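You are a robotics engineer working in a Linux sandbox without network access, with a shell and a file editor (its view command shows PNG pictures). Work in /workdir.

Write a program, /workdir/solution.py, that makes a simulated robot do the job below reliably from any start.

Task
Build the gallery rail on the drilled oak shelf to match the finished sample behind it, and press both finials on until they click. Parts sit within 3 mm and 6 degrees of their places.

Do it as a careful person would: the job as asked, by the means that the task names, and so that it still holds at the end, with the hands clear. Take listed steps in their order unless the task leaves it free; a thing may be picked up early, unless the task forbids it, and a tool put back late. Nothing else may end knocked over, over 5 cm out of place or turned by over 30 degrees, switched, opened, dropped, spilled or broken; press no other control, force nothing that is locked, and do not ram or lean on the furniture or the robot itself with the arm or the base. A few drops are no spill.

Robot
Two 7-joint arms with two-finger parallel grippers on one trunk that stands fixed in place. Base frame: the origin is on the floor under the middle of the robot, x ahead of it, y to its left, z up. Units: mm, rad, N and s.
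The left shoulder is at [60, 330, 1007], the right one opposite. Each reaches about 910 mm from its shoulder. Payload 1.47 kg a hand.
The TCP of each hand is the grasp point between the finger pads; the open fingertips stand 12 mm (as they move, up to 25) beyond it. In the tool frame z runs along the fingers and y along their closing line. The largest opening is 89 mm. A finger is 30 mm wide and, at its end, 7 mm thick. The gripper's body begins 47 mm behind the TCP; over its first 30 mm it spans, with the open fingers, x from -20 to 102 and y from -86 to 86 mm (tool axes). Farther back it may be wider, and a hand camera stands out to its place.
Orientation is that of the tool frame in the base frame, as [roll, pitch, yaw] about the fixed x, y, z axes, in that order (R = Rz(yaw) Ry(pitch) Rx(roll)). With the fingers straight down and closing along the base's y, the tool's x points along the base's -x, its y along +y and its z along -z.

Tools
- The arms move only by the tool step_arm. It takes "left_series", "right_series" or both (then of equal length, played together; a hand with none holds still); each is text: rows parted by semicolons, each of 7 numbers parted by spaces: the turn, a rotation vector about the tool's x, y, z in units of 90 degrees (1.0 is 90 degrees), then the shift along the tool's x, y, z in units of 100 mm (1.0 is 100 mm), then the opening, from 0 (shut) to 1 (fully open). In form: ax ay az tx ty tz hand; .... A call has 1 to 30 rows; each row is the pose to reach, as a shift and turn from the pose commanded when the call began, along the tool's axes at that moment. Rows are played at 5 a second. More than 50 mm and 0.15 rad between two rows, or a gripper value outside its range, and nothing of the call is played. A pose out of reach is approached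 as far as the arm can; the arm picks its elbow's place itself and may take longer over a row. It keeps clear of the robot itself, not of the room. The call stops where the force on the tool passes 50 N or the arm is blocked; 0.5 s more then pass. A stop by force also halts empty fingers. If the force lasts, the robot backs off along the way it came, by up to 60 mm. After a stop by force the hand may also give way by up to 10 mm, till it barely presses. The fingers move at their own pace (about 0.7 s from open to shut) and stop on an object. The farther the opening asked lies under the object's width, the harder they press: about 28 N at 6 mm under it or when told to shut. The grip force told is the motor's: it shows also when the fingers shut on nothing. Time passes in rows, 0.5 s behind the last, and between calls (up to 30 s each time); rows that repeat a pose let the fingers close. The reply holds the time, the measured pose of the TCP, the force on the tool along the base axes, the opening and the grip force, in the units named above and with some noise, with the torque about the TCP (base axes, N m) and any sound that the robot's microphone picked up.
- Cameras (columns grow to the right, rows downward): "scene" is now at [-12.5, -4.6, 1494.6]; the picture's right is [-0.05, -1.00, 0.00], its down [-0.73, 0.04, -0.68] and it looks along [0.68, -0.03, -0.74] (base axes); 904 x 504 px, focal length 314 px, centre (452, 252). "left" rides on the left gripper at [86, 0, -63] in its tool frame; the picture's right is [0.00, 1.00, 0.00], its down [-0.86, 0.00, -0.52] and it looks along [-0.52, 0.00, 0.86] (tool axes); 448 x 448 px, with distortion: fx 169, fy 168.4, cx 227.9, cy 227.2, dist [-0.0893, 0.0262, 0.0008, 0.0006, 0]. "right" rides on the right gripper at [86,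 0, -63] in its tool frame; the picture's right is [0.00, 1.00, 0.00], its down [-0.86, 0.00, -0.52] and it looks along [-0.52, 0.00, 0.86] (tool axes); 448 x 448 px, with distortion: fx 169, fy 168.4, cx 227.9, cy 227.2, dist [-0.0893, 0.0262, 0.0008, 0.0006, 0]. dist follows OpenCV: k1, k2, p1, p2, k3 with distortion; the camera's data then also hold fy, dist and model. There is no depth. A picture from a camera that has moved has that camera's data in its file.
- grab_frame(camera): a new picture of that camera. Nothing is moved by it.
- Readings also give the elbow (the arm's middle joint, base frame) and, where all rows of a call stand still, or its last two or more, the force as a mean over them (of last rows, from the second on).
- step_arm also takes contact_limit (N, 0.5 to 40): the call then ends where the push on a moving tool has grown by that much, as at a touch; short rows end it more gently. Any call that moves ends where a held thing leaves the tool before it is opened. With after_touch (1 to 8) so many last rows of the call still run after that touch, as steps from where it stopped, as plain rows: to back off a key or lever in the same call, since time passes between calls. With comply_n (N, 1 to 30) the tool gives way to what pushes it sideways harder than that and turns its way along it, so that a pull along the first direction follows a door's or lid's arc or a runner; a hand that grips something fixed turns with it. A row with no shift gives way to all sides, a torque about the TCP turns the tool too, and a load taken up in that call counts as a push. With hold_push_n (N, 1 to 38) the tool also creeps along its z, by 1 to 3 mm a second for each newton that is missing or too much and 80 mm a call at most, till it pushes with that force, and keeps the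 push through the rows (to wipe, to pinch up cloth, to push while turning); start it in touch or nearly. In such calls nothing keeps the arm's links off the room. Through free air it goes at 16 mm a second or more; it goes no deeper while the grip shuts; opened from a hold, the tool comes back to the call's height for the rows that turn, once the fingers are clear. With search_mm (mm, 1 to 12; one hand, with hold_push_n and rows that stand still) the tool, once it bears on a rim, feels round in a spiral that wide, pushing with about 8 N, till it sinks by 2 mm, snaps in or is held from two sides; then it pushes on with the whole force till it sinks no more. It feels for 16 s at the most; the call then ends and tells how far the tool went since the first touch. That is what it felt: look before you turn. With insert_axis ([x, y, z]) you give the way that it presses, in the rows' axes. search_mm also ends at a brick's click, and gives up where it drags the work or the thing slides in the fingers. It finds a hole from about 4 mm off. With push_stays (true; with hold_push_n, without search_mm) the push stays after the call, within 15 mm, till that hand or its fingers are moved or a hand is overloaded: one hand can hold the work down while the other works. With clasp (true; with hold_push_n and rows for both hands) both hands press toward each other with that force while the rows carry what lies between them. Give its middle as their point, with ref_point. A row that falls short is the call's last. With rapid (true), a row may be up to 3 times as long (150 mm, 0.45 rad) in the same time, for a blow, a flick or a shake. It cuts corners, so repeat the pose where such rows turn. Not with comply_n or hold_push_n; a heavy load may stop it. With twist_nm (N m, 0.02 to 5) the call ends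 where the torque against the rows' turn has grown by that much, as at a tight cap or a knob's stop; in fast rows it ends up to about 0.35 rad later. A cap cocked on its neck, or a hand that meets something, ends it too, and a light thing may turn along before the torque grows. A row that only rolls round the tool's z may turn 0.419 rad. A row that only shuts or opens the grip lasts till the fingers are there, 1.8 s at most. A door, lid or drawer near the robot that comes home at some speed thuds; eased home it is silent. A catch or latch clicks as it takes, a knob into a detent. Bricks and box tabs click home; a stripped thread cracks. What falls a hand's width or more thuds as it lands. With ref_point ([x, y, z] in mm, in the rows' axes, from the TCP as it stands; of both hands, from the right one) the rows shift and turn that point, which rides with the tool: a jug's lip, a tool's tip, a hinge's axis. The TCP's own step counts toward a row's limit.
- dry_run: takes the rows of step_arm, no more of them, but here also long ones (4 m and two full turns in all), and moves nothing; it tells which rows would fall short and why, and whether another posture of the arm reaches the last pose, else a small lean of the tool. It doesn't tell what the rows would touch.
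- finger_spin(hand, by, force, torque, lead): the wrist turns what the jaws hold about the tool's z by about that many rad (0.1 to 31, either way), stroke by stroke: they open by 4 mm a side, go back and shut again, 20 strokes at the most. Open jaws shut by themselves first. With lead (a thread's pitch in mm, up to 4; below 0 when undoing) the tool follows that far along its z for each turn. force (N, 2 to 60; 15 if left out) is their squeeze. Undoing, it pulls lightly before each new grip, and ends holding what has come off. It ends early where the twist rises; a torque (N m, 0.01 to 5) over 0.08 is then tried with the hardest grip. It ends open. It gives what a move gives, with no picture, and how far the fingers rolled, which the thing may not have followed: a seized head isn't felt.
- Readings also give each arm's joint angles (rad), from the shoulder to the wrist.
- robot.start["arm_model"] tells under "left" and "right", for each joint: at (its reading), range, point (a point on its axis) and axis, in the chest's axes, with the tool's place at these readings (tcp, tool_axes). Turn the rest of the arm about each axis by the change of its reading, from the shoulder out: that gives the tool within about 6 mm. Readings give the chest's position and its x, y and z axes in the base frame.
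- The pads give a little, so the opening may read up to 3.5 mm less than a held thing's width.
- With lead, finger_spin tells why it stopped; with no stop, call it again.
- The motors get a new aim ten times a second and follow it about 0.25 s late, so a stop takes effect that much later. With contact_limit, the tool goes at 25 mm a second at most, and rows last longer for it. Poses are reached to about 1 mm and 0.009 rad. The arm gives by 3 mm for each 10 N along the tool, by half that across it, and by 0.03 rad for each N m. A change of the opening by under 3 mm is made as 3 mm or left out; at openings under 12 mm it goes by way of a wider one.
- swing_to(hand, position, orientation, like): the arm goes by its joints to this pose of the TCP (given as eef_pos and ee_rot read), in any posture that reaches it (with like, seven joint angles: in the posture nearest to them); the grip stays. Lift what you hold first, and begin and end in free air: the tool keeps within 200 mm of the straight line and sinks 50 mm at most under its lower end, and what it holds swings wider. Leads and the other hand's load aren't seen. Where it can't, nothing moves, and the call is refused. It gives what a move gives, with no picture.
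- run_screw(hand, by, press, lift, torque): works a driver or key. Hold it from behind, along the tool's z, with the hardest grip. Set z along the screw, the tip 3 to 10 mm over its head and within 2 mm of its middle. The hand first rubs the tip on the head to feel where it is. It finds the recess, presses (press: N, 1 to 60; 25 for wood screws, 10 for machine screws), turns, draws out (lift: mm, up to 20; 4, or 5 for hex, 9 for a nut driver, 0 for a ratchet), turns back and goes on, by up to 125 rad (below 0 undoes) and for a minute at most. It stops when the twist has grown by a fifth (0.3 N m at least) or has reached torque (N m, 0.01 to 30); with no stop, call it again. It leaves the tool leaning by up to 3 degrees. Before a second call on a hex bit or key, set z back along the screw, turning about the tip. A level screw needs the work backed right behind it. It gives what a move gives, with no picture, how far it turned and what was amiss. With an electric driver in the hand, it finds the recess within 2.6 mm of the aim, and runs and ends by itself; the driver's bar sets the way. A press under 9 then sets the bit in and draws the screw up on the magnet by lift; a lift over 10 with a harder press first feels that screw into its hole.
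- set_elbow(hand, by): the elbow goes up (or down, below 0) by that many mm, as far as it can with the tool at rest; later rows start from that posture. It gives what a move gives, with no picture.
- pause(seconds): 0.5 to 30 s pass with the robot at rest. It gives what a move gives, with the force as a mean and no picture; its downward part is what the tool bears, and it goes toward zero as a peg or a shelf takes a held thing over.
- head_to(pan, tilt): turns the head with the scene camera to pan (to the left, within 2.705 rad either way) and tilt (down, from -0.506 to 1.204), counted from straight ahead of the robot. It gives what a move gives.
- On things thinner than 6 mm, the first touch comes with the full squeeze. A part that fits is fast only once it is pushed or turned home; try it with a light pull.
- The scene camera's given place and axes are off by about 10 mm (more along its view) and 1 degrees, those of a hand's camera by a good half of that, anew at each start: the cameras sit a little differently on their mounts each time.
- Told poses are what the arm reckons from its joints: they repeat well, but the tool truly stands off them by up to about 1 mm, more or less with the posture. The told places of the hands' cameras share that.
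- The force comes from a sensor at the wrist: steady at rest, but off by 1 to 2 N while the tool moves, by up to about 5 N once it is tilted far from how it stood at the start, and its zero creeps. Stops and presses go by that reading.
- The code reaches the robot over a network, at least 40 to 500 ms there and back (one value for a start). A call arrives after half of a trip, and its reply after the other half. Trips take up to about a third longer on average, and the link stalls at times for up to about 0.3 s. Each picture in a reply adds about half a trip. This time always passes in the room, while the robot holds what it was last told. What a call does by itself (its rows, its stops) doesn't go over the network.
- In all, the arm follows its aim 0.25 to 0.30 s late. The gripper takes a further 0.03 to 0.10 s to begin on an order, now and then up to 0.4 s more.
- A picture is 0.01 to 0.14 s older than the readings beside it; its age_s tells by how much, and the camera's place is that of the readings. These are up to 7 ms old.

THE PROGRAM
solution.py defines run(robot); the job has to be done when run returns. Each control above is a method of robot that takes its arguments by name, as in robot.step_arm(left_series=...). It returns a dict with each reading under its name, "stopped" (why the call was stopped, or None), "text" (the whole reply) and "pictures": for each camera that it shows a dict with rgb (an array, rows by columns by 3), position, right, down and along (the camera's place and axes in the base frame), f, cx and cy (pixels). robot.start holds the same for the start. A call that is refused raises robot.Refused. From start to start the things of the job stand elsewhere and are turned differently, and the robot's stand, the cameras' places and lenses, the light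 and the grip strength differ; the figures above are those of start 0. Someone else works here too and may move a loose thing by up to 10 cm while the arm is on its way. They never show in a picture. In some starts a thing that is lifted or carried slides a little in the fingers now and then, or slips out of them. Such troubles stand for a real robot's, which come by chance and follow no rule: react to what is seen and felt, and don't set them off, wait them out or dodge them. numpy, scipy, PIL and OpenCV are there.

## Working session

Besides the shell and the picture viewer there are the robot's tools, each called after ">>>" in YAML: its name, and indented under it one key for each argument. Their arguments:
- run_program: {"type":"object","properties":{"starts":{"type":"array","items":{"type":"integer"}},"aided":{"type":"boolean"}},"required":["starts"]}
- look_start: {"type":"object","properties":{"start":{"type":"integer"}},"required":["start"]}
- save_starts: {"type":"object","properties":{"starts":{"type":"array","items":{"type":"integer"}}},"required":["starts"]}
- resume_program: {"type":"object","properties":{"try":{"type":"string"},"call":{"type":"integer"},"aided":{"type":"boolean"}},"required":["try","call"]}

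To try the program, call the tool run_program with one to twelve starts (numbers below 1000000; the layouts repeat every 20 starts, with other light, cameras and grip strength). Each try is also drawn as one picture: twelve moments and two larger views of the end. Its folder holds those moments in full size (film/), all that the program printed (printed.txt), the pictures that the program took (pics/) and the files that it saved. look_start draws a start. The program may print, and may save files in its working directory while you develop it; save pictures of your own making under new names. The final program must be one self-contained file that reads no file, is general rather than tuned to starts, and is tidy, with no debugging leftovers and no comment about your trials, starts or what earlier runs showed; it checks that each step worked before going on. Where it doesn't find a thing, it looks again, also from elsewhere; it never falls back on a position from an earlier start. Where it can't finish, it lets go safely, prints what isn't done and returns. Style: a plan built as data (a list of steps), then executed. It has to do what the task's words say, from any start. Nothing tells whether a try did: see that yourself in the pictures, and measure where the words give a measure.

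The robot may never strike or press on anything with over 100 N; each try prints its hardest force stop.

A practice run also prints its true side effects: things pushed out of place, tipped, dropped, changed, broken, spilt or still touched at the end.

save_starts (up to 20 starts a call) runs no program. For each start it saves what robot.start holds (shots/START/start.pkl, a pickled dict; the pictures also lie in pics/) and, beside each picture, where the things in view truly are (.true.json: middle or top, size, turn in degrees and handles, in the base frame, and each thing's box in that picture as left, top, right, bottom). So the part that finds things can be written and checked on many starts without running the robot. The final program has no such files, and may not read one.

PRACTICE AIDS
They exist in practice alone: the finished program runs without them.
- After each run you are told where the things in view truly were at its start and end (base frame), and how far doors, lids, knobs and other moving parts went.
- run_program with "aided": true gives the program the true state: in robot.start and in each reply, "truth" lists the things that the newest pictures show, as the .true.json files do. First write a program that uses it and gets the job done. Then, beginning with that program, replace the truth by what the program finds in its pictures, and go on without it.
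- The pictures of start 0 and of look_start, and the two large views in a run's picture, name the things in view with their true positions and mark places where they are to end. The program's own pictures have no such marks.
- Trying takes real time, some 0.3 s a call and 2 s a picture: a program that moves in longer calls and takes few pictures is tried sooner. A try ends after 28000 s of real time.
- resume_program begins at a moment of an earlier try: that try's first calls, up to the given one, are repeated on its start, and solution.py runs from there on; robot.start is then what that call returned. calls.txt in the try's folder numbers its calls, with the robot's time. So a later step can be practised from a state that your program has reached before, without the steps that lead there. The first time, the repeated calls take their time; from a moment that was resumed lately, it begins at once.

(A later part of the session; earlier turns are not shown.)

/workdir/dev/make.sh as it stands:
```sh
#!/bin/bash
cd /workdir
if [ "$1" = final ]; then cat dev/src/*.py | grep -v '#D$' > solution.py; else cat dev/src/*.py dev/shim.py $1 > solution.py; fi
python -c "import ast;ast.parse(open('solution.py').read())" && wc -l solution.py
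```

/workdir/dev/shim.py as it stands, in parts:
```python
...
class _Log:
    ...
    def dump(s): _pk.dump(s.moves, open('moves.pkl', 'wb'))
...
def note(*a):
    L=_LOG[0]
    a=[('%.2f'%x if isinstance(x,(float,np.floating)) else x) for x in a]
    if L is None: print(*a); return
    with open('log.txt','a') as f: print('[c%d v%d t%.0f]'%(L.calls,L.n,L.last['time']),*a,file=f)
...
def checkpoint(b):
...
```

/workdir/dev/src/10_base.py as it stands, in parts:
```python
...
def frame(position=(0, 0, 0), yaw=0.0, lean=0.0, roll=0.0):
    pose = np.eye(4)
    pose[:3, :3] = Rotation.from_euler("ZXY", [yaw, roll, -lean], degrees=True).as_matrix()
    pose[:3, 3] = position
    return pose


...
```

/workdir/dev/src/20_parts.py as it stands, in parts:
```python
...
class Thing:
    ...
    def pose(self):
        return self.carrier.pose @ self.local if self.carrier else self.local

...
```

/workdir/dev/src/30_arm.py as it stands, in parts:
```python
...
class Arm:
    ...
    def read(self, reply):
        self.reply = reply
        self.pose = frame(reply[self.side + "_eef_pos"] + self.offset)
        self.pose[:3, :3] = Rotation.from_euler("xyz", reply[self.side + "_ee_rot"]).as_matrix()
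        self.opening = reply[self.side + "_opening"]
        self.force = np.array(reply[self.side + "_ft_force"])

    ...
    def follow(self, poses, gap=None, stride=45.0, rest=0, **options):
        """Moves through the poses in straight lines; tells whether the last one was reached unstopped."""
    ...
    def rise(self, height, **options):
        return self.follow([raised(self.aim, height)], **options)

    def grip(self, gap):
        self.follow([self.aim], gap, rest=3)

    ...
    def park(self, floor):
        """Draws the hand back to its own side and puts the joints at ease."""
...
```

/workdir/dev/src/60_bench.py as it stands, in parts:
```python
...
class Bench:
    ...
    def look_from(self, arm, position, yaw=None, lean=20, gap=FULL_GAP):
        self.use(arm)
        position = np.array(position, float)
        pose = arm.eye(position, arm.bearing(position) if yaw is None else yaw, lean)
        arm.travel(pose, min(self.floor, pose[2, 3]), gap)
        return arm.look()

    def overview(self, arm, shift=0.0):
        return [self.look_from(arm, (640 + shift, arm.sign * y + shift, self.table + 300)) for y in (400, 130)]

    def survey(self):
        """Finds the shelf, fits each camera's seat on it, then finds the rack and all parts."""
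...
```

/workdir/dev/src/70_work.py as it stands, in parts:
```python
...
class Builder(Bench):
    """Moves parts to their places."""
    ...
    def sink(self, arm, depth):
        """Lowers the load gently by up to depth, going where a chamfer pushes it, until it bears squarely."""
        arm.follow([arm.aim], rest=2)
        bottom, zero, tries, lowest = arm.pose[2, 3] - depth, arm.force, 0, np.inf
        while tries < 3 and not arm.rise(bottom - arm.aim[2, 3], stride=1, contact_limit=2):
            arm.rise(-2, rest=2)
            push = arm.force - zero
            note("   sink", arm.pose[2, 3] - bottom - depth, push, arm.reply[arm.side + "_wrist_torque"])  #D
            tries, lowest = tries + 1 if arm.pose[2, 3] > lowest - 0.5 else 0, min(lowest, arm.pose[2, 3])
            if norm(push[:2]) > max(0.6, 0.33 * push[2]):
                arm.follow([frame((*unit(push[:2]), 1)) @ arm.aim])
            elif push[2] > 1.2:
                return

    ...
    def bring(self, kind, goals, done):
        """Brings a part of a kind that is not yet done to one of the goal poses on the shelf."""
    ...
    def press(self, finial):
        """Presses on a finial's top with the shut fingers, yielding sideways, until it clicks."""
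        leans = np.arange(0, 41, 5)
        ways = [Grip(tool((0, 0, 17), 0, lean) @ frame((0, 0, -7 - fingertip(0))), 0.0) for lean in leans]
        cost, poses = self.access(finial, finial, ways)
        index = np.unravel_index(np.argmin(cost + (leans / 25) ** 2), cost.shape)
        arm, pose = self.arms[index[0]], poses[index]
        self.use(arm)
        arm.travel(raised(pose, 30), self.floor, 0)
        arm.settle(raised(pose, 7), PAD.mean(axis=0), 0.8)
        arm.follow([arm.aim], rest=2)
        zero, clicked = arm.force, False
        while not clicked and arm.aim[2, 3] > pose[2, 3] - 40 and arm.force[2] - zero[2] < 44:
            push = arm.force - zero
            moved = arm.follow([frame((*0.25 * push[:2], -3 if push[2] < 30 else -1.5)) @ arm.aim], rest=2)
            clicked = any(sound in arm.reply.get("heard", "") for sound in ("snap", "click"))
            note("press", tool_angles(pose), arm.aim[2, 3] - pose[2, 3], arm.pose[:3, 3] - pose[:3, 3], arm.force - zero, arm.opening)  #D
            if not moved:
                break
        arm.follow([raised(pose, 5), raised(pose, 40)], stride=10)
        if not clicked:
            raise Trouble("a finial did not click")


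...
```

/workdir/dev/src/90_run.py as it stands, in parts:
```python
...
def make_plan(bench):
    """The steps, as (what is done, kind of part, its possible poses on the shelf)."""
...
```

```bash
cd /workdir; grep -v "refresh\|gripped\|in hand" runs/016_start3/log.txt | cut -c1-175
```

```text
[c437 v0 t700] ===== lay the long rail [-62.   0.  46.]
[c437 v0 t700] route 1.70 left long rail [551.72  -7.71 746.9 ] [-100.23   45.05   -0.01] grip [43.14  0.   30.35] -> [790.33   6.42 814.12] [-81.28  45.04  -0.03] final
[c455 v3 t730]    sink -8.40 [-0.4 -0.1  3.6] [0.15, 0.06, -0.01]
[c455 v3 t730] put [0. 0.] from [ 0.19  0.02 21.05 -0.03  0.32  0.11] to [ 0.45 -0.5  12.25 -0.11 -0.08  0.19] 20.20
[c459 v3 t735]    sink -1.00 [-0.3 -0.2  3.3] [0.09, 0.04, -0.03]
[c459 v3 t735] put [0. 0.] from [ 0.19  0.02 21.05 -0.03  0.32  0.11] to [ 0.34 -1.61 12.39 -0.11 -0.03  0.07] 20.20
[c463 v3 t740]    sink -0.60 [0.2 0.  3.6] [0.06, 0.03, -0.03]
[c463 v3 t740] put [0. 0.] from [ 0.19  0.02 21.05 -0.03  0.32  0.11] to [ 1.21 -0.53 12.59 -0.11 -0.03  0.07] 20.20
[c467 v3 t745]    sink -5.30 [ 0.2 -0.2  2.7] [-0.23, -0.02, -0.01]
[c467 v3 t745] put [0. 0.] from [ 0.19  0.02 21.05 -0.03  0.32  0.11] to [ 0.13  0.82  8.38 -0.03  0.49  0.11] 20.20
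[c471 v3 t753]    sink -10.30 [-0.4 -0.1  3.6] [0.14, 0.08, -0.02]
[c471 v3 t753] put [0. 0.] from [ 0.19  0.02 21.05 -0.03  0.32  0.11] to [-0.55  0.15 -0.79 -0.03 -0.14 -0.01] 20.20
[c473 v3 t757] ===== press a finial on [ -62. -180.   60.]
[c473 v3 t757] route 0.27 left finial [ 556.28 -226.01  752.29] [-61.88  10.    -0.01] grip [-1.49  4.09 29.32] -> [763.46 185.2  832.76] [-51.3   10.03   0.03] final
[c490 v6 t784]    sink -11.50 [-0.6  0.   2.8] [-0.04, 0.04, 0.0]
[c490 v6 t784] put [0. 0.] from [ 0.32  0.11 13.65  0.02 -0.08 -0.19] to [ 0.15 -0.36  1.85  0.02 -0.08 -0.19] 18.40
[c496 v6 t794] press [-11.33  10.03   0.03] 4.00 [-0.13  0.1   2.61] [ 0.  -0.2  0. ] 0.00
[c497 v6 t795] press [-11.33  10.03   0.03] 1.00 [ 0.47 -0.1   1.51] [0.1 0.  2.5] 0.00
[c498 v6 t796] press [-11.33  10.03   0.03] -2.00 [ 0.67 -0.1   1.31] [ 0.  -0.1  5.5] 0.00
[c499 v6 t797] press [-11.33  10.03   0.03] -5.00 [0.97 0.   1.21] [-0.4  0.1  7.9] 0.00
[c500 v6 t798] press [-11.33  10.03   0.03] -8.00 [ 2.17 -0.3   1.01] [-0.8  0.2 10.9] 0.00
[c501 v6 t800] press [-11.33  10.03   0.03] -11.00 [ 2.57 -0.3   0.91] [-1.   0.3 13.9] 0.00
[c502 v6 t801] press [-11.33  10.03   0.03] -14.00 [ 2.67 -0.9   0.81] [-1.2  0.5 16.5] 0.00
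[c503 v6 t802]    extra {'heard': 'snap'}
[c503 v6 t802] press [-11.33  10.03   0.03] -17.00 [ 2.57 -0.4  -0.19] [-1.9  0.6 18.9] 0.00
[c504 v6 t804] ===== press a finial on [-62. 180.  60.]
[c504 v6 t804] route 0.54 right finial [ 554.48 -266.43  752.86] [-50.4  20.    0. ] grip [-4.89  5.82 30.71] -> [ 817.49 -171.24  832.98] [18.67 20.03  0.03] final
[c525 v9 t837]    sink -11.70 [0.1 0.2 2.9] [0.09, 0.06, 0.04]
[c525 v9 t837] put [0. 0.] from [-0.11  0.23 13.91 -0.08  0.08  0.17] to [ 0.07  0.06  2.02 -0.13  0.04  0.17] 18.40
[c531 v9 t846] press [ 8.58 20.03  0.03] 4.00 [0.11 0.09 2.76] [ 0.1 -0.1  0.1] 0.00
[c532 v9 t847] press [ 8.58 20.03  0.03] 1.00 [ 0.51 -0.21  0.66] [0.2 0.  1. ] 0.00
[c533 v9 t848] press [ 8.58 20.03  0.03] -2.00 [ 0.41 -0.11  0.36] [0.1 0.  3.6] 0.00
[c534 v9 t850] press [ 8.58 20.03  0.03] -5.00 [1.31 0.29 0.06] [-0.6 -0.3  6.3] 0.00
[c535 v9 t851] press [ 8.58 20.03  0.03] -8.00 [1.91 0.29 0.06] [-0.8 -0.1  8.8] 0.00
[c536 v9 t852] press [ 8.58 20.03  0.03] -11.00 [ 2.11  0.19 -0.14] [-1.1 -0.3 11.5] 0.00
[c537 v9 t854] press [ 8.58 20.03  0.03] -14.00 [ 2.31  0.29 -0.24] [-1.1 -0.4 14.3] 0.00
[c538 v9 t855]    extra {'heard': 'snap'}
[c538 v9 t855] press [ 8.58 20.03  0.03] -17.00 [ 2.11  0.49 -1.24] [-2.  -0.8 16.6] 0.00
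```

```bash
cd /workdir; python - <<'E'
p='dev/src/70_work.py'; s=open(p).read()
s=s.replace("""            push = arm.force - zero
            moved = arm.follow([frame((*0.25 * push[:2], -3 if push[2] < 30 else -1.5)) @ arm.aim], rest=2)""","""            drift, step = (arm.pose - pose)[:2, 3], 3 if arm.force[2] - zero[2] < 36 else 1.5
            moved = arm.follow([frame((*-0.5 * drift, -step)) @ arm.aim], rest=2)""")
s=s.replace("arm.aim[2, 3] > pose[2, 3] - 40","arm.aim[2, 3] > pose[2, 3] - 60")
s=s.replace("with the shut fingers, yielding sideways, until it clicks","with the shut fingers, which are held over it as the arm bends, until it clicks")
open(p,'w').write(s)
E
cat > dev/t_stats.py <<'E'

def run(robot):
    robot = _Log(robot)
    builder, done = Builder(robot), []
    builder.done=done
    try:
        builder.survey()
        for name, kind, goals in make_plan(builder):
            note("=====", name, goals[0][:3, 3]); checkpoint(builder)
            done.append(builder.bring(kind, goals, done))
    except Trouble as trouble:
        print("Not done:", trouble); note("TROUBLE", trouble); checkpoint(builder)
        try:
            for arm in builder.arms:
                if arm.load: builder.things.remove(arm.load); arm.load=None; arm.rise(30); arm.grip(40)
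            for arm in builder.arms: builder.overview(arm)
            T=robot.truth; T=T['things'] if isinstance(T,dict) else T
            for t in T:
                if t['tilt']>10 and 'finial' not in t['name']:
                    note(t['name'],t['centre'],t['tilt'],t['yaw']); c=np.array(t['centre'])
                    arm=builder.arms[int(c[1]<0)]
                    for d in (-40,40): builder.look_from(arm,c+(0,d,170))
        except Trouble as t: print(t)
    else:
        for arm in builder.arms:
            arm.park(builder.floor)
    finally:
        robot.dump()
E
dev/make.sh dev/t_stats.py
```

```text
1145 solution.py
```

>>> run_program:
  starts: [1,2,5,7,10,14,18,100]
  aided: true

```text
start 1: the program ran to its end; ended at 758 s after 532 calls; force stops 0; side effects: none; picture: runs/017_start1/film.png
truly, at the start (base frame, mm): drilled oak shelf middle [745.0, 90.0, 751.0], turned -90.0 degrees; turned spindle middle [676.0, 471.0, 781.0], turned -90.0 degrees; turned spindle middle [676.0, 435.0, 781.0], turned -90.0 degrees; turned spindle middle [676.0, 399.0, 781.0], turned -90.0 degrees; turned spindle middle [676.0, 363.0, 781.0], turned -90.0 degrees; turned spindle middle [724.0, 471.0, 781.0], turned -90.0 degrees; turned spindle middle [724.0, 435.0, 781.0], turned -90.0 degrees; turned spindle middle [724.0, 399.0, 781.0], turned -90.0 degrees; turned spindle middle [724.0, 363.0, 781.0], turned -90.0 degrees; dark corner post middle [676.0, 507.0, 788.0], turned -90.0 degrees; short top rail middle [771.0, -196.0, 747.0], turned -86.0 degrees; dark corner post middle [724.0, 507.0, 788.0], turned -90.0 degrees; short top rail middle [750.0, -282.0, 747.0], turned -103.0 degrees; long top rail middle [581.0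, 51.0, 747.0], turned -88.0 degrees; dark finial middle [566.0, -199.0, 752.0], turned -85.0 degrees; dark finial middle [608.0, -247.0, 749.0], turned -154.0 degrees
truly, at the end (base frame, mm): drilled oak shelf middle [745.0, 90.0, 751.0], turned -90.0 degrees; turned spindle middle [805.0, 270.0, 784.0], turned -104.0 degrees; turned spindle middle [683.0, 198.0, 784.0], turned -148.0 degrees; turned spindle middle [683.0, 126.0, 784.0], turned -159.0 degrees; turned spindle middle [683.0, 54.0, 784.0], turned -157.0 degrees; turned spindle middle [745.0, 270.0, 784.0], turned -150.0 degrees; turned spindle middle [683.0, -18.0, 784.0], turned -166.0 degrees; turned spindle middle [745.0, -90.0, 784.0], turned 169.0 degrees; turned spindle middle [805.0, -90.0, 784.0], turned -167.0 degrees; dark corner post middle [683.0, -90.0, 791.0], turned -179.0 degrees; short top rail middle [745.0, -90.0, 814.0], turned -90.0 degrees; dark corner post middle [683.0, 270.0, 791.0], turned -120.0 degrees; short top rail middle [745.0, 270.0, 814.0], turned -90.0 degrees; long top rail middle [683.0, 90.0, 814.0], turned -90.0 degrees; dark finial middle [683.0, -90.0, 833.0], turned -69.0 degrees; dark finial middle [683.0, 270.0, 833.0], turned -169.0 degrees

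start 2: the program ran to its end; ended at 733 s after 439 calls; force stops 0; side effects: none; picture: runs/017_start2/film.png
truly, at the start (base frame, mm): drilled oak shelf middle [745.0, 90.0, 751.0], turned -90.0 degrees; turned spindle middle [676.0, 471.0, 781.0], turned -90.0 degrees; turned spindle middle [676.0, 435.0, 781.0], turned -90.0 degrees; turned spindle middle [676.0, 399.0, 781.0], turned -90.0 degrees; turned spindle middle [676.0, 363.0, 781.0], turned -90.0 degrees; turned spindle middle [724.0, 471.0, 781.0], turned -90.0 degrees; turned spindle middle [724.0, 435.0, 781.0], turned -90.0 degrees; turned spindle middle [724.0, 399.0, 781.0], turned -90.0 degrees; turned spindle middle [724.0, 363.0, 781.0], turned -90.0 degrees; dark corner post middle [676.0, 507.0, 788.0], turned -90.0 degrees; short top rail middle [711.0, -197.0, 747.0], turned -105.0 degrees; dark corner post middle [724.0, 507.0, 788.0], turned -90.0 degrees; short top rail middle [709.0, -291.0, 747.0], turned -82.0 degrees; long top rail middle [593.0, 157.0, 747.0], turned -98.0 degrees; dark finial middle [607.0, -117.0, 749.0], turned -154.0 degrees; dark finial middle [527.0, -240.0, 752.0], turned -66.0 degrees
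truly, at the end (base frame, mm): drilled oak shelf middle [745.0, 90.0, 751.0], turned -90.0 degrees; turned spindle middle [805.0, 270.0, 784.0], turned -102.0 degrees; turned spindle middle [683.0, 198.0, 784.0], turned -148.0 degrees; turned spindle middle [683.0, 126.0, 784.0], turned -159.0 degrees; turned spindle middle [683.0, 54.0, 784.0], turned -159.0 degrees; turned spindle middle [745.0, 270.0, 784.0], turned -161.0 degrees; turned spindle middle [683.0, -18.0, 784.0], turned -168.0 degrees; turned spindle middle [745.0, -90.0, 784.0], turned 167.0 degrees; turned spindle middle [805.0, -90.0, 784.0], turned -168.0 degrees; dark corner post middle [683.0, -90.0, 791.0], turned -179.0 degrees; short top rail middle [711.0, -197.0, 747.0], turned -105.0 degrees; dark corner post middle [683.0, 270.0, 791.0], turned -110.0 degrees; short top rail middle [711.0, -298.0, 747.0], turned -77.0 degrees; long top rail middle [593.0, 157.0, 747.0], turned -98.0 degrees; dark finial middle [607.0, -117.0, 749.0], turned -154.0 degrees; dark finial middle [527.0, -240.0, 752.0], turned -66.0 degrees
Not done: the short rail slipped out of the fingers

start 5: the program ran to its end; ended at 867 s after 558 calls; force stops 0; side effects: none; picture: runs/017_start5/film.png
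truly, at the start (base frame, mm): drilled oak shelf middle [745.0, -10.0, 751.0], turned -90.0 degrees; turned spindle middle [676.0, 371.0, 781.0], turned -90.0 degrees; turned spindle middle [676.0, 335.0, 781.0], turned -90.0 degrees; turned spindle middle [676.0, 299.0, 781.0], turned -90.0 degrees; turned spindle middle [676.0, 263.0, 781.0], turned -90.0 degrees; turned spindle middle [724.0, 371.0, 781.0], turned -90.0 degrees; turned spindle middle [724.0, 335.0, 781.0], turned -90.0 degrees; turned spindle middle [724.0, 299.0, 781.0], turned -90.0 degrees; turned spindle middle [724.0, 263.0, 781.0], turned -90.0 degrees; dark corner post middle [676.0, 407.0, 788.0], turned -90.0 degrees; short top rail middle [734.0, -303.0, 747.0], turned 95.0 degrees; dark corner post middle [724.0, 407.0, 788.0], turned -90.0 degrees; short top rail middle [762.0, -400.0, 747.0], turned -96.0 degrees; long top rail middle [562.0, 50.0, 747.0], turned -103.0 degrees; dark finial middle [546.0, -184.0, 752.0], turned -93.0 degrees; dark finial middle [568.0, -327.0, 752.0], turned -93.0 degrees
truly, at the end (base frame, mm): drilled oak shelf middle [745.0, -10.0, 751.0], turned -90.0 degrees; turned spindle middle [683.0, 26.0, 784.0], turned -121.0 degrees; turned spindle middle [683.0, -46.0, 784.0], turned -167.0 degrees; turned spindle middle [683.0, -118.0, 784.0], turned -178.0 degrees; turned spindle middle [745.0, 170.0, 784.0], turned -134.0 degrees; turned spindle middle [683.0, 98.0, 784.0], turned -159.0 degrees; dark corner post middle [683.0, -190.0, 791.0], turned -79.0 degrees; short top rail middle [745.0, 170.0, 814.0], turned -90.0 degrees; dark corner post middle [683.0, 170.0, 791.0], turned -109.0 degrees; short top rail middle [745.0, -190.0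, 814.0], turned -90.0 degrees; long top rail middle [683.0, -10.0, 814.0], turned -90.0 degrees; dark finial middle [683.0, -190.0, 833.0], turned -122.0 degrees; dark finial middle [683.0, 170.0, 833.0], turned -136.0 degrees

start 7: the program ran to its end; ended at 107 s after 56 calls; force stops 0; side effects: none; picture: runs/017_start7/film.png
truly, at the start (base frame, mm): drilled oak shelf middle [718.0, -48.0, 751.0], turned -96.0 degrees; turned spindle middle [676.0, 371.0, 781.0], turned -90.0 degrees; turned spindle middle [676.0, 335.0, 781.0], turned -90.0 degrees; turned spindle middle [676.0, 299.0, 781.0], turned -90.0 degrees; turned spindle middle [676.0, 263.0, 781.0], turned -90.0 degrees; turned spindle middle [724.0, 371.0, 781.0], turned -90.0 degrees; turned spindle middle [724.0, 335.0, 781.0], turned -90.0 degrees; turned spindle middle [724.0, 299.0, 781.0], turned -90.0 degrees; turned spindle middle [724.0, 263.0, 781.0], turned -90.0 degrees; dark corner post middle [676.0, 407.0, 788.0], turned -90.0 degrees; short top rail middle [688.0, -297.0, 747.0], turned -90.0 degrees; dark corner post middle [724.0, 407.0, 788.0], turned -90.0 degrees; short top rail middle [700.0, -360.0, 747.0], turned -100.0 degrees; long top rail middle [543.0, 1.0, 747.0], turned 89.0 degrees; dark finial middle [575.0, -236.0, 749.0], turned -30.0 degrees; dark finial middle [575.0, -291.0, 752.0], turned -106.0 degrees
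truly, at the end (base frame, mm): drilled oak shelf middle [718.0, -48.0, 751.0], turned -96.0 degrees; turned spindle middle [676.0, 371.0, 781.0], turned -90.0 degrees; turned spindle middle [676.0, 335.0, 781.0], turned -90.0 degrees; turned spindle middle [676.0, 299.0, 781.0], turned -90.0 degrees; turned spindle middle [735.0, -127.0, 769.0], turned 147.0 degrees; turned spindle middle [724.0, 371.0, 781.0], turned -90.0 degrees; turned spindle middle [724.0, 335.0, 781.0], turned -90.0 degrees; turned spindle middle [724.0, 299.0, 781.0], turned -90.0 degrees; turned spindle middle [724.0, 263.0, 781.0], turned -90.0 degrees; dark corner post middle [676.0, 407.0, 788.0], turned -90.0 degrees; short top rail middle [688.0, -297.0, 747.0], turned -90.0 degrees; dark corner post middle [724.0, 407.0, 788.0], turned -90.0 degrees; short top rail middle [700.0, -360.0, 747.0], turned -100.0 degrees; long top rail middle [543.0, 1.0, 747.0], turned 89.0 degrees; dark finial middle [575.0, -236.0, 749.0], turned -30.0 degrees; dark finial middle [575.0, -291.0, 752.0], turned -106.0 degrees
Not done: the spindle slipped out of the fingers

start 10: the program ran to its end; ended at 535 s after 342 calls; force stops 0; side effects: none; picture: runs/017_start10/film.png
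truly, at the start (base frame, mm): drilled oak shelf middle [762.0, 59.0, 751.0], turned 83.0 degrees; turned spindle middle [676.0, 421.0, 781.0], turned -90.0 degrees; turned spindle middle [676.0, 385.0, 781.0], turned -90.0 degrees; turned spindle middle [676.0, 349.0, 781.0], turned -90.0 degrees; turned spindle middle [676.0, 313.0, 781.0], turned -90.0 degrees; turned spindle middle [724.0, 421.0, 781.0], turned -90.0 degrees; turned spindle middle [724.0, 385.0, 781.0], turned -90.0 degrees; turned spindle middle [724.0, 349.0, 781.0], turned -90.0 degrees; turned spindle middle [724.0, 313.0, 781.0], turned -90.0 degrees; dark corner post middle [676.0, 457.0, 788.0], turned -90.0 degrees; short top rail middle [741.0, -253.0, 747.0], turned -102.0 degrees; dark corner post middle [724.0, 457.0, 788.0], turned -90.0 degrees; short top rail middle [704.0, -343.0, 747.0], turned -95.0 degrees; long top rail middle [570.0, 107.0, 747.0], turned -93.0 degrees; dark finial middle [586.0, -249.0, 752.0], turned -66.0 degrees; dark finial middle [547.0, -208.0, 752.0], turned -105.0 degrees
truly, at the end (base frame, mm): drilled oak shelf middle [761.0, 59.0, 751.0], turned 83.0 degrees; turned spindle middle [836.0, 158.0, 784.0], turned -155.0 degrees; turned spindle middle [827.0, 86.0, 784.0], turned -156.0 degrees; turned spindle middle [809.0, -56.0, 784.0], turned -166.0 degrees; turned spindle middle [738.0, -120.0, 784.0], turned 173.0 degrees; turned spindle middle [724.0, 245.0, 784.0], turned -109.0 degrees; turned spindle middle [784.0, 237.0, 784.0], turned -145.0 degrees; turned spindle middle [818.0, 15.0, 784.0], turned -166.0 degrees; turned spindle middle [679.0, -112.0, 784.0], turned -176.0 degrees; dark corner post middle [800.0, -128.0, 791.0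], turned -97.0 degrees; short top rail middle [741.0, -253.0, 747.0], turned -102.0 degrees; dark corner post middle [845.0, 229.0, 791.0], turned -177.0 degrees; short top rail middle [704.0, -343.0, 747.0], turned -95.0 degrees; long top rail middle [570.0, 107.0, 747.0], turned -93.0 degrees; dark finial middle [586.0, -249.0, 752.0], turned -66.0 degrees; dark finial middle [547.0, -208.0, 752.0], turned -105.0 degrees
Not done: no way to bring the short rail to its place

start 14: the program ran to its end; ended at 89 s after 53 calls; force stops 0; side effects: none; picture: runs/017_start14/film.png
truly, at the start (base frame, mm): drilled oak shelf middle [767.0, 3.0, 751.0], turned 100.0 degrees; turned spindle middle [676.0, 371.0, 781.0], turned -90.0 degrees; turned spindle middle [676.0, 335.0, 781.0], turned -90.0 degrees; turned spindle middle [676.0, 299.0, 781.0], turned -90.0 degrees; turned spindle middle [676.0, 263.0, 781.0], turned -90.0 degrees; turned spindle middle [724.0, 371.0, 781.0], turned -90.0 degrees; turned spindle middle [724.0, 335.0, 781.0], turned -90.0 degrees; turned spindle middle [724.0, 299.0, 781.0], turned -90.0 degrees; turned spindle middle [724.0, 263.0, 781.0], turned -90.0 degrees; dark corner post middle [676.0, 407.0, 788.0], turned -90.0 degrees; short top rail middle [749.0, -309.0, 747.0], turned -92.0 degrees; dark corner post middle [724.0, 407.0, 788.0], turned -90.0 degrees; short top rail middle [725.0, -376.0, 747.0], turned -91.0 degrees; long top rail middle [564.0, -8.0, 747.0], turned -98.0 degrees; dark finial middle [595.0, -256.0, 752.0], turned -71.0 degrees; dark finial middle [580.0, -339.0, 752.0], turned -121.0 degrees
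truly, at the end (base frame, mm): drilled oak shelf middle [767.0, 3.0, 751.0], turned 100.0 degrees; turned spindle middle [676.0, 371.0, 781.0], turned -90.0 degrees; turned spindle middle [676.0, 335.0, 781.0], turned -90.0 degrees; turned spindle middle [676.0, 299.0, 781.0], turned -90.0 degrees; turned spindle middle [676.0, 263.0, 781.0], turned -90.0 degrees; turned spindle middle [724.0, 371.0, 781.0], turned -90.0 degrees; turned spindle middle [724.0, 335.0, 781.0], turned -90.0 degrees; turned spindle middle [724.0, 299.0, 781.0], turned -90.0 degrees; turned spindle middle [724.0, 263.0, 781.0], turned -90.0 degrees; dark corner post middle [676.0, 407.0, 788.0], turned -88.0 degrees; short top rail middle [749.0, -309.0, 747.0], turned -92.0 degrees; dark corner post middle [724.0, 407.0, 788.0], turned -90.0 degrees; short top rail middle [725.0, -376.0, 747.0], turned -91.0 degrees; long top rail middle [564.0, -8.0, 747.0], turned -98.0 degrees; dark finial middle [595.0, -256.0, 752.0], turned -71.0 degrees; dark finial middle [580.0, -339.0, 752.0], turned -121.0 degrees
Not done: the post slipped out of the fingers

start 18: the program ran to its end; ended at 606 s after 383 calls; force stops 0; side effects: none; picture: runs/017_start18/film.png
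truly, at the start (base frame, mm): drilled oak shelf middle [745.0, -60.0, 751.0], turned -90.0 degrees; turned spindle middle [676.0, 321.0, 781.0], turned -90.0 degrees; turned spindle middle [676.0, 285.0, 781.0], turned -90.0 degrees; turned spindle middle [676.0, 249.0, 781.0], turned -90.0 degrees; turned spindle middle [676.0, 213.0, 781.0], turned -90.0 degrees; turned spindle middle [724.0, 321.0, 781.0], turned -90.0 degrees; turned spindle middle [724.0, 285.0, 781.0], turned -90.0 degrees; turned spindle middle [724.0, 249.0, 781.0], turned -90.0 degrees; turned spindle middle [724.0, 213.0, 781.0], turned -90.0 degrees; dark corner post middle [676.0, 357.0, 788.0], turned -90.0 degrees; short top rail middle [717.0, -336.0, 747.0], turned -69.0 degrees; dark corner post middle [724.0, 357.0, 788.0], turned -90.0 degrees; short top rail middle [770.0, -422.0, 747.0], turned -96.0 degrees; long top rail middle [589.0, -18.0, 747.0], turned -91.0 degrees; dark finial middle [538.0, -353.0, 749.0], turned -4.0 degrees; dark finial middle [609.0, -376.0, 749.0], turned 28.0 degrees
truly, at the end (base frame, mm): drilled oak shelf middle [745.0, -60.0, 751.0], turned -90.0 degrees; turned spindle middle [683.0, -168.0, 784.0], turned -70.0 degrees; turned spindle middle [683.0, -96.0, 784.0], turned -120.0 degrees; turned spindle middle [745.0, -240.0, 784.0], turned -167.0 degrees; turned spindle middle [805.0, -240.0, 784.0], turned -108.0 degrees; turned spindle middle [745.0, 120.0, 784.0], turned -170.0 degrees; turned spindle middle [805.0, 120.0, 784.0], turned -158.0 degrees; turned spindle middle [683.0, 48.0, 784.0], turned -50.0 degrees; turned spindle middle [683.0, -24.0, 784.0], turned -60.0 degrees; dark corner post middle [683.0, -240.0, 791.0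], turned -76.0 degrees; short top rail middle [728.0, -387.0, 747.0], turned -75.0 degrees; dark corner post middle [683.0, 120.0, 791.0], turned -110.0 degrees; short top rail middle [745.0, -239.0, 814.0], turned -90.0 degrees; long top rail middle [589.0, -18.0, 747.0], turned -91.0 degrees; dark finial middle [538.0, -353.0, 749.0], turned -4.0 degrees; dark finial middle [609.0, -376.0, 749.0], turned 28.0 degrees
Not done: the fingers did not close on the short rail

start 100: the program ran to its end; ended at 149 s after 95 calls; force stops 0; side effects: none; picture: runs/017_start100/film.png
truly, at the start (base frame, mm): drilled oak shelf middle [745.0, -10.0, 751.0], turned -90.0 degrees; turned spindle middle [676.0, 371.0, 781.0], turned -90.0 degrees; turned spindle middle [676.0, 335.0, 781.0], turned -90.0 degrees; turned spindle middle [676.0, 299.0, 781.0], turned -90.0 degrees; turned spindle middle [676.0, 263.0, 781.0], turned -90.0 degrees; turned spindle middle [724.0, 371.0, 781.0], turned -90.0 degrees; turned spindle middle [724.0, 335.0, 781.0], turned -90.0 degrees; turned spindle middle [724.0, 299.0, 781.0], turned -90.0 degrees; turned spindle middle [724.0, 263.0, 781.0], turned -90.0 degrees; dark corner post middle [676.0, 407.0, 788.0], turned -90.0 degrees; short top rail middle [755.0, -305.0, 747.0], turned -81.0 degrees; dark corner post middle [724.0, 407.0, 788.0], turned -90.0 degrees; short top rail middle [716.0, -395.0, 747.0], turned -108.0 degrees; long top rail middle [561.0, -3.0, 747.0], turned -90.0 degrees; dark finial middle [597.0, -241.0, 752.0], turned -67.0 degrees; dark finial middle [640.0, -312.0, 752.0], turned -112.0 degrees
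truly, at the end (base frame, mm): drilled oak shelf middle [745.0, -10.0, 751.0], turned -90.0 degrees; turned spindle middle [676.0, 371.0, 781.0], turned -90.0 degrees; turned spindle middle [676.0, 335.0, 781.0], turned -90.0 degrees; turned spindle middle [676.0, 299.0, 781.0], turned -90.0 degrees; turned spindle middle [805.0, -190.0, 784.0], turned -100.0 degrees; turned spindle middle [724.0, 371.0, 781.0], turned -90.0 degrees; turned spindle middle [724.0, 335.0, 781.0], turned -90.0 degrees; turned spindle middle [724.0, 299.0, 781.0], turned -90.0 degrees; turned spindle middle [680.0, 134.0, 769.0], turned -30.0 degrees; dark corner post middle [676.0, 407.0, 788.0], turned -90.0 degrees; short top rail middle [755.0, -305.0, 747.0], turned -81.0 degrees; dark corner post middle [724.0, 407.0, 788.0], turned -90.0 degrees; short top rail middle [716.0, -395.0, 747.0], turned -108.0 degrees; long top rail middle [561.0, -3.0, 747.0], turned -90.0 degrees; dark finial middle [597.0, -241.0, 752.0], turned -67.0 degrees; dark finial middle [640.0, -312.0, 752.0], turned -112.0 degrees
Not done: the spindle slipped out of the fingers
```

```bash
cd /workdir; ls; ls dev dev/src runs; wc -l dev/src/*
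```

```text
dev
pics
runs
shots
solution.py
start0
dev:
ba0.py
ba1.py
held.py
lib0.py
lib1.py
m1.py
m2.py
m3.py
make.sh
mv.py
o1.py
o2.py
o3.py
o4.py
o5.py
o6.py
off.py
rect.py
shim.py
src
t_collect.py
t_res.py
t_stats.py
t_x.py
v.png
v2.png
view.py
vis0.py
z.py

dev/src:
10_base.py
20_parts.py
30_arm.py
40_vision.py
50_grips.py
60_bench.py
70_work.py
90_run.py

runs:
002_start1
003_start0
004_start0
005_start0
006_start0
007_start0
008_start0
009_start1
010_start100
010_start101
010_start103
010_start118
011_start100
012_start0
012_start4
012_start5
012_start6
013_start0
014_start0
015_start0
015_start3
016_start3
017_start1
017_start10
017_start100
017_start14
017_start18
017_start2
017_start5
017_start7
   75 dev/src/10_base.py
  139 dev/src/20_parts.py
  159 dev/src/30_arm.py
  160 dev/src/40_vision.py
   65 dev/src/50_grips.py
  168 dev/src/60_bench.py
  253 dev/src/70_work.py
   28 dev/src/90_run.py
 1047 total
```

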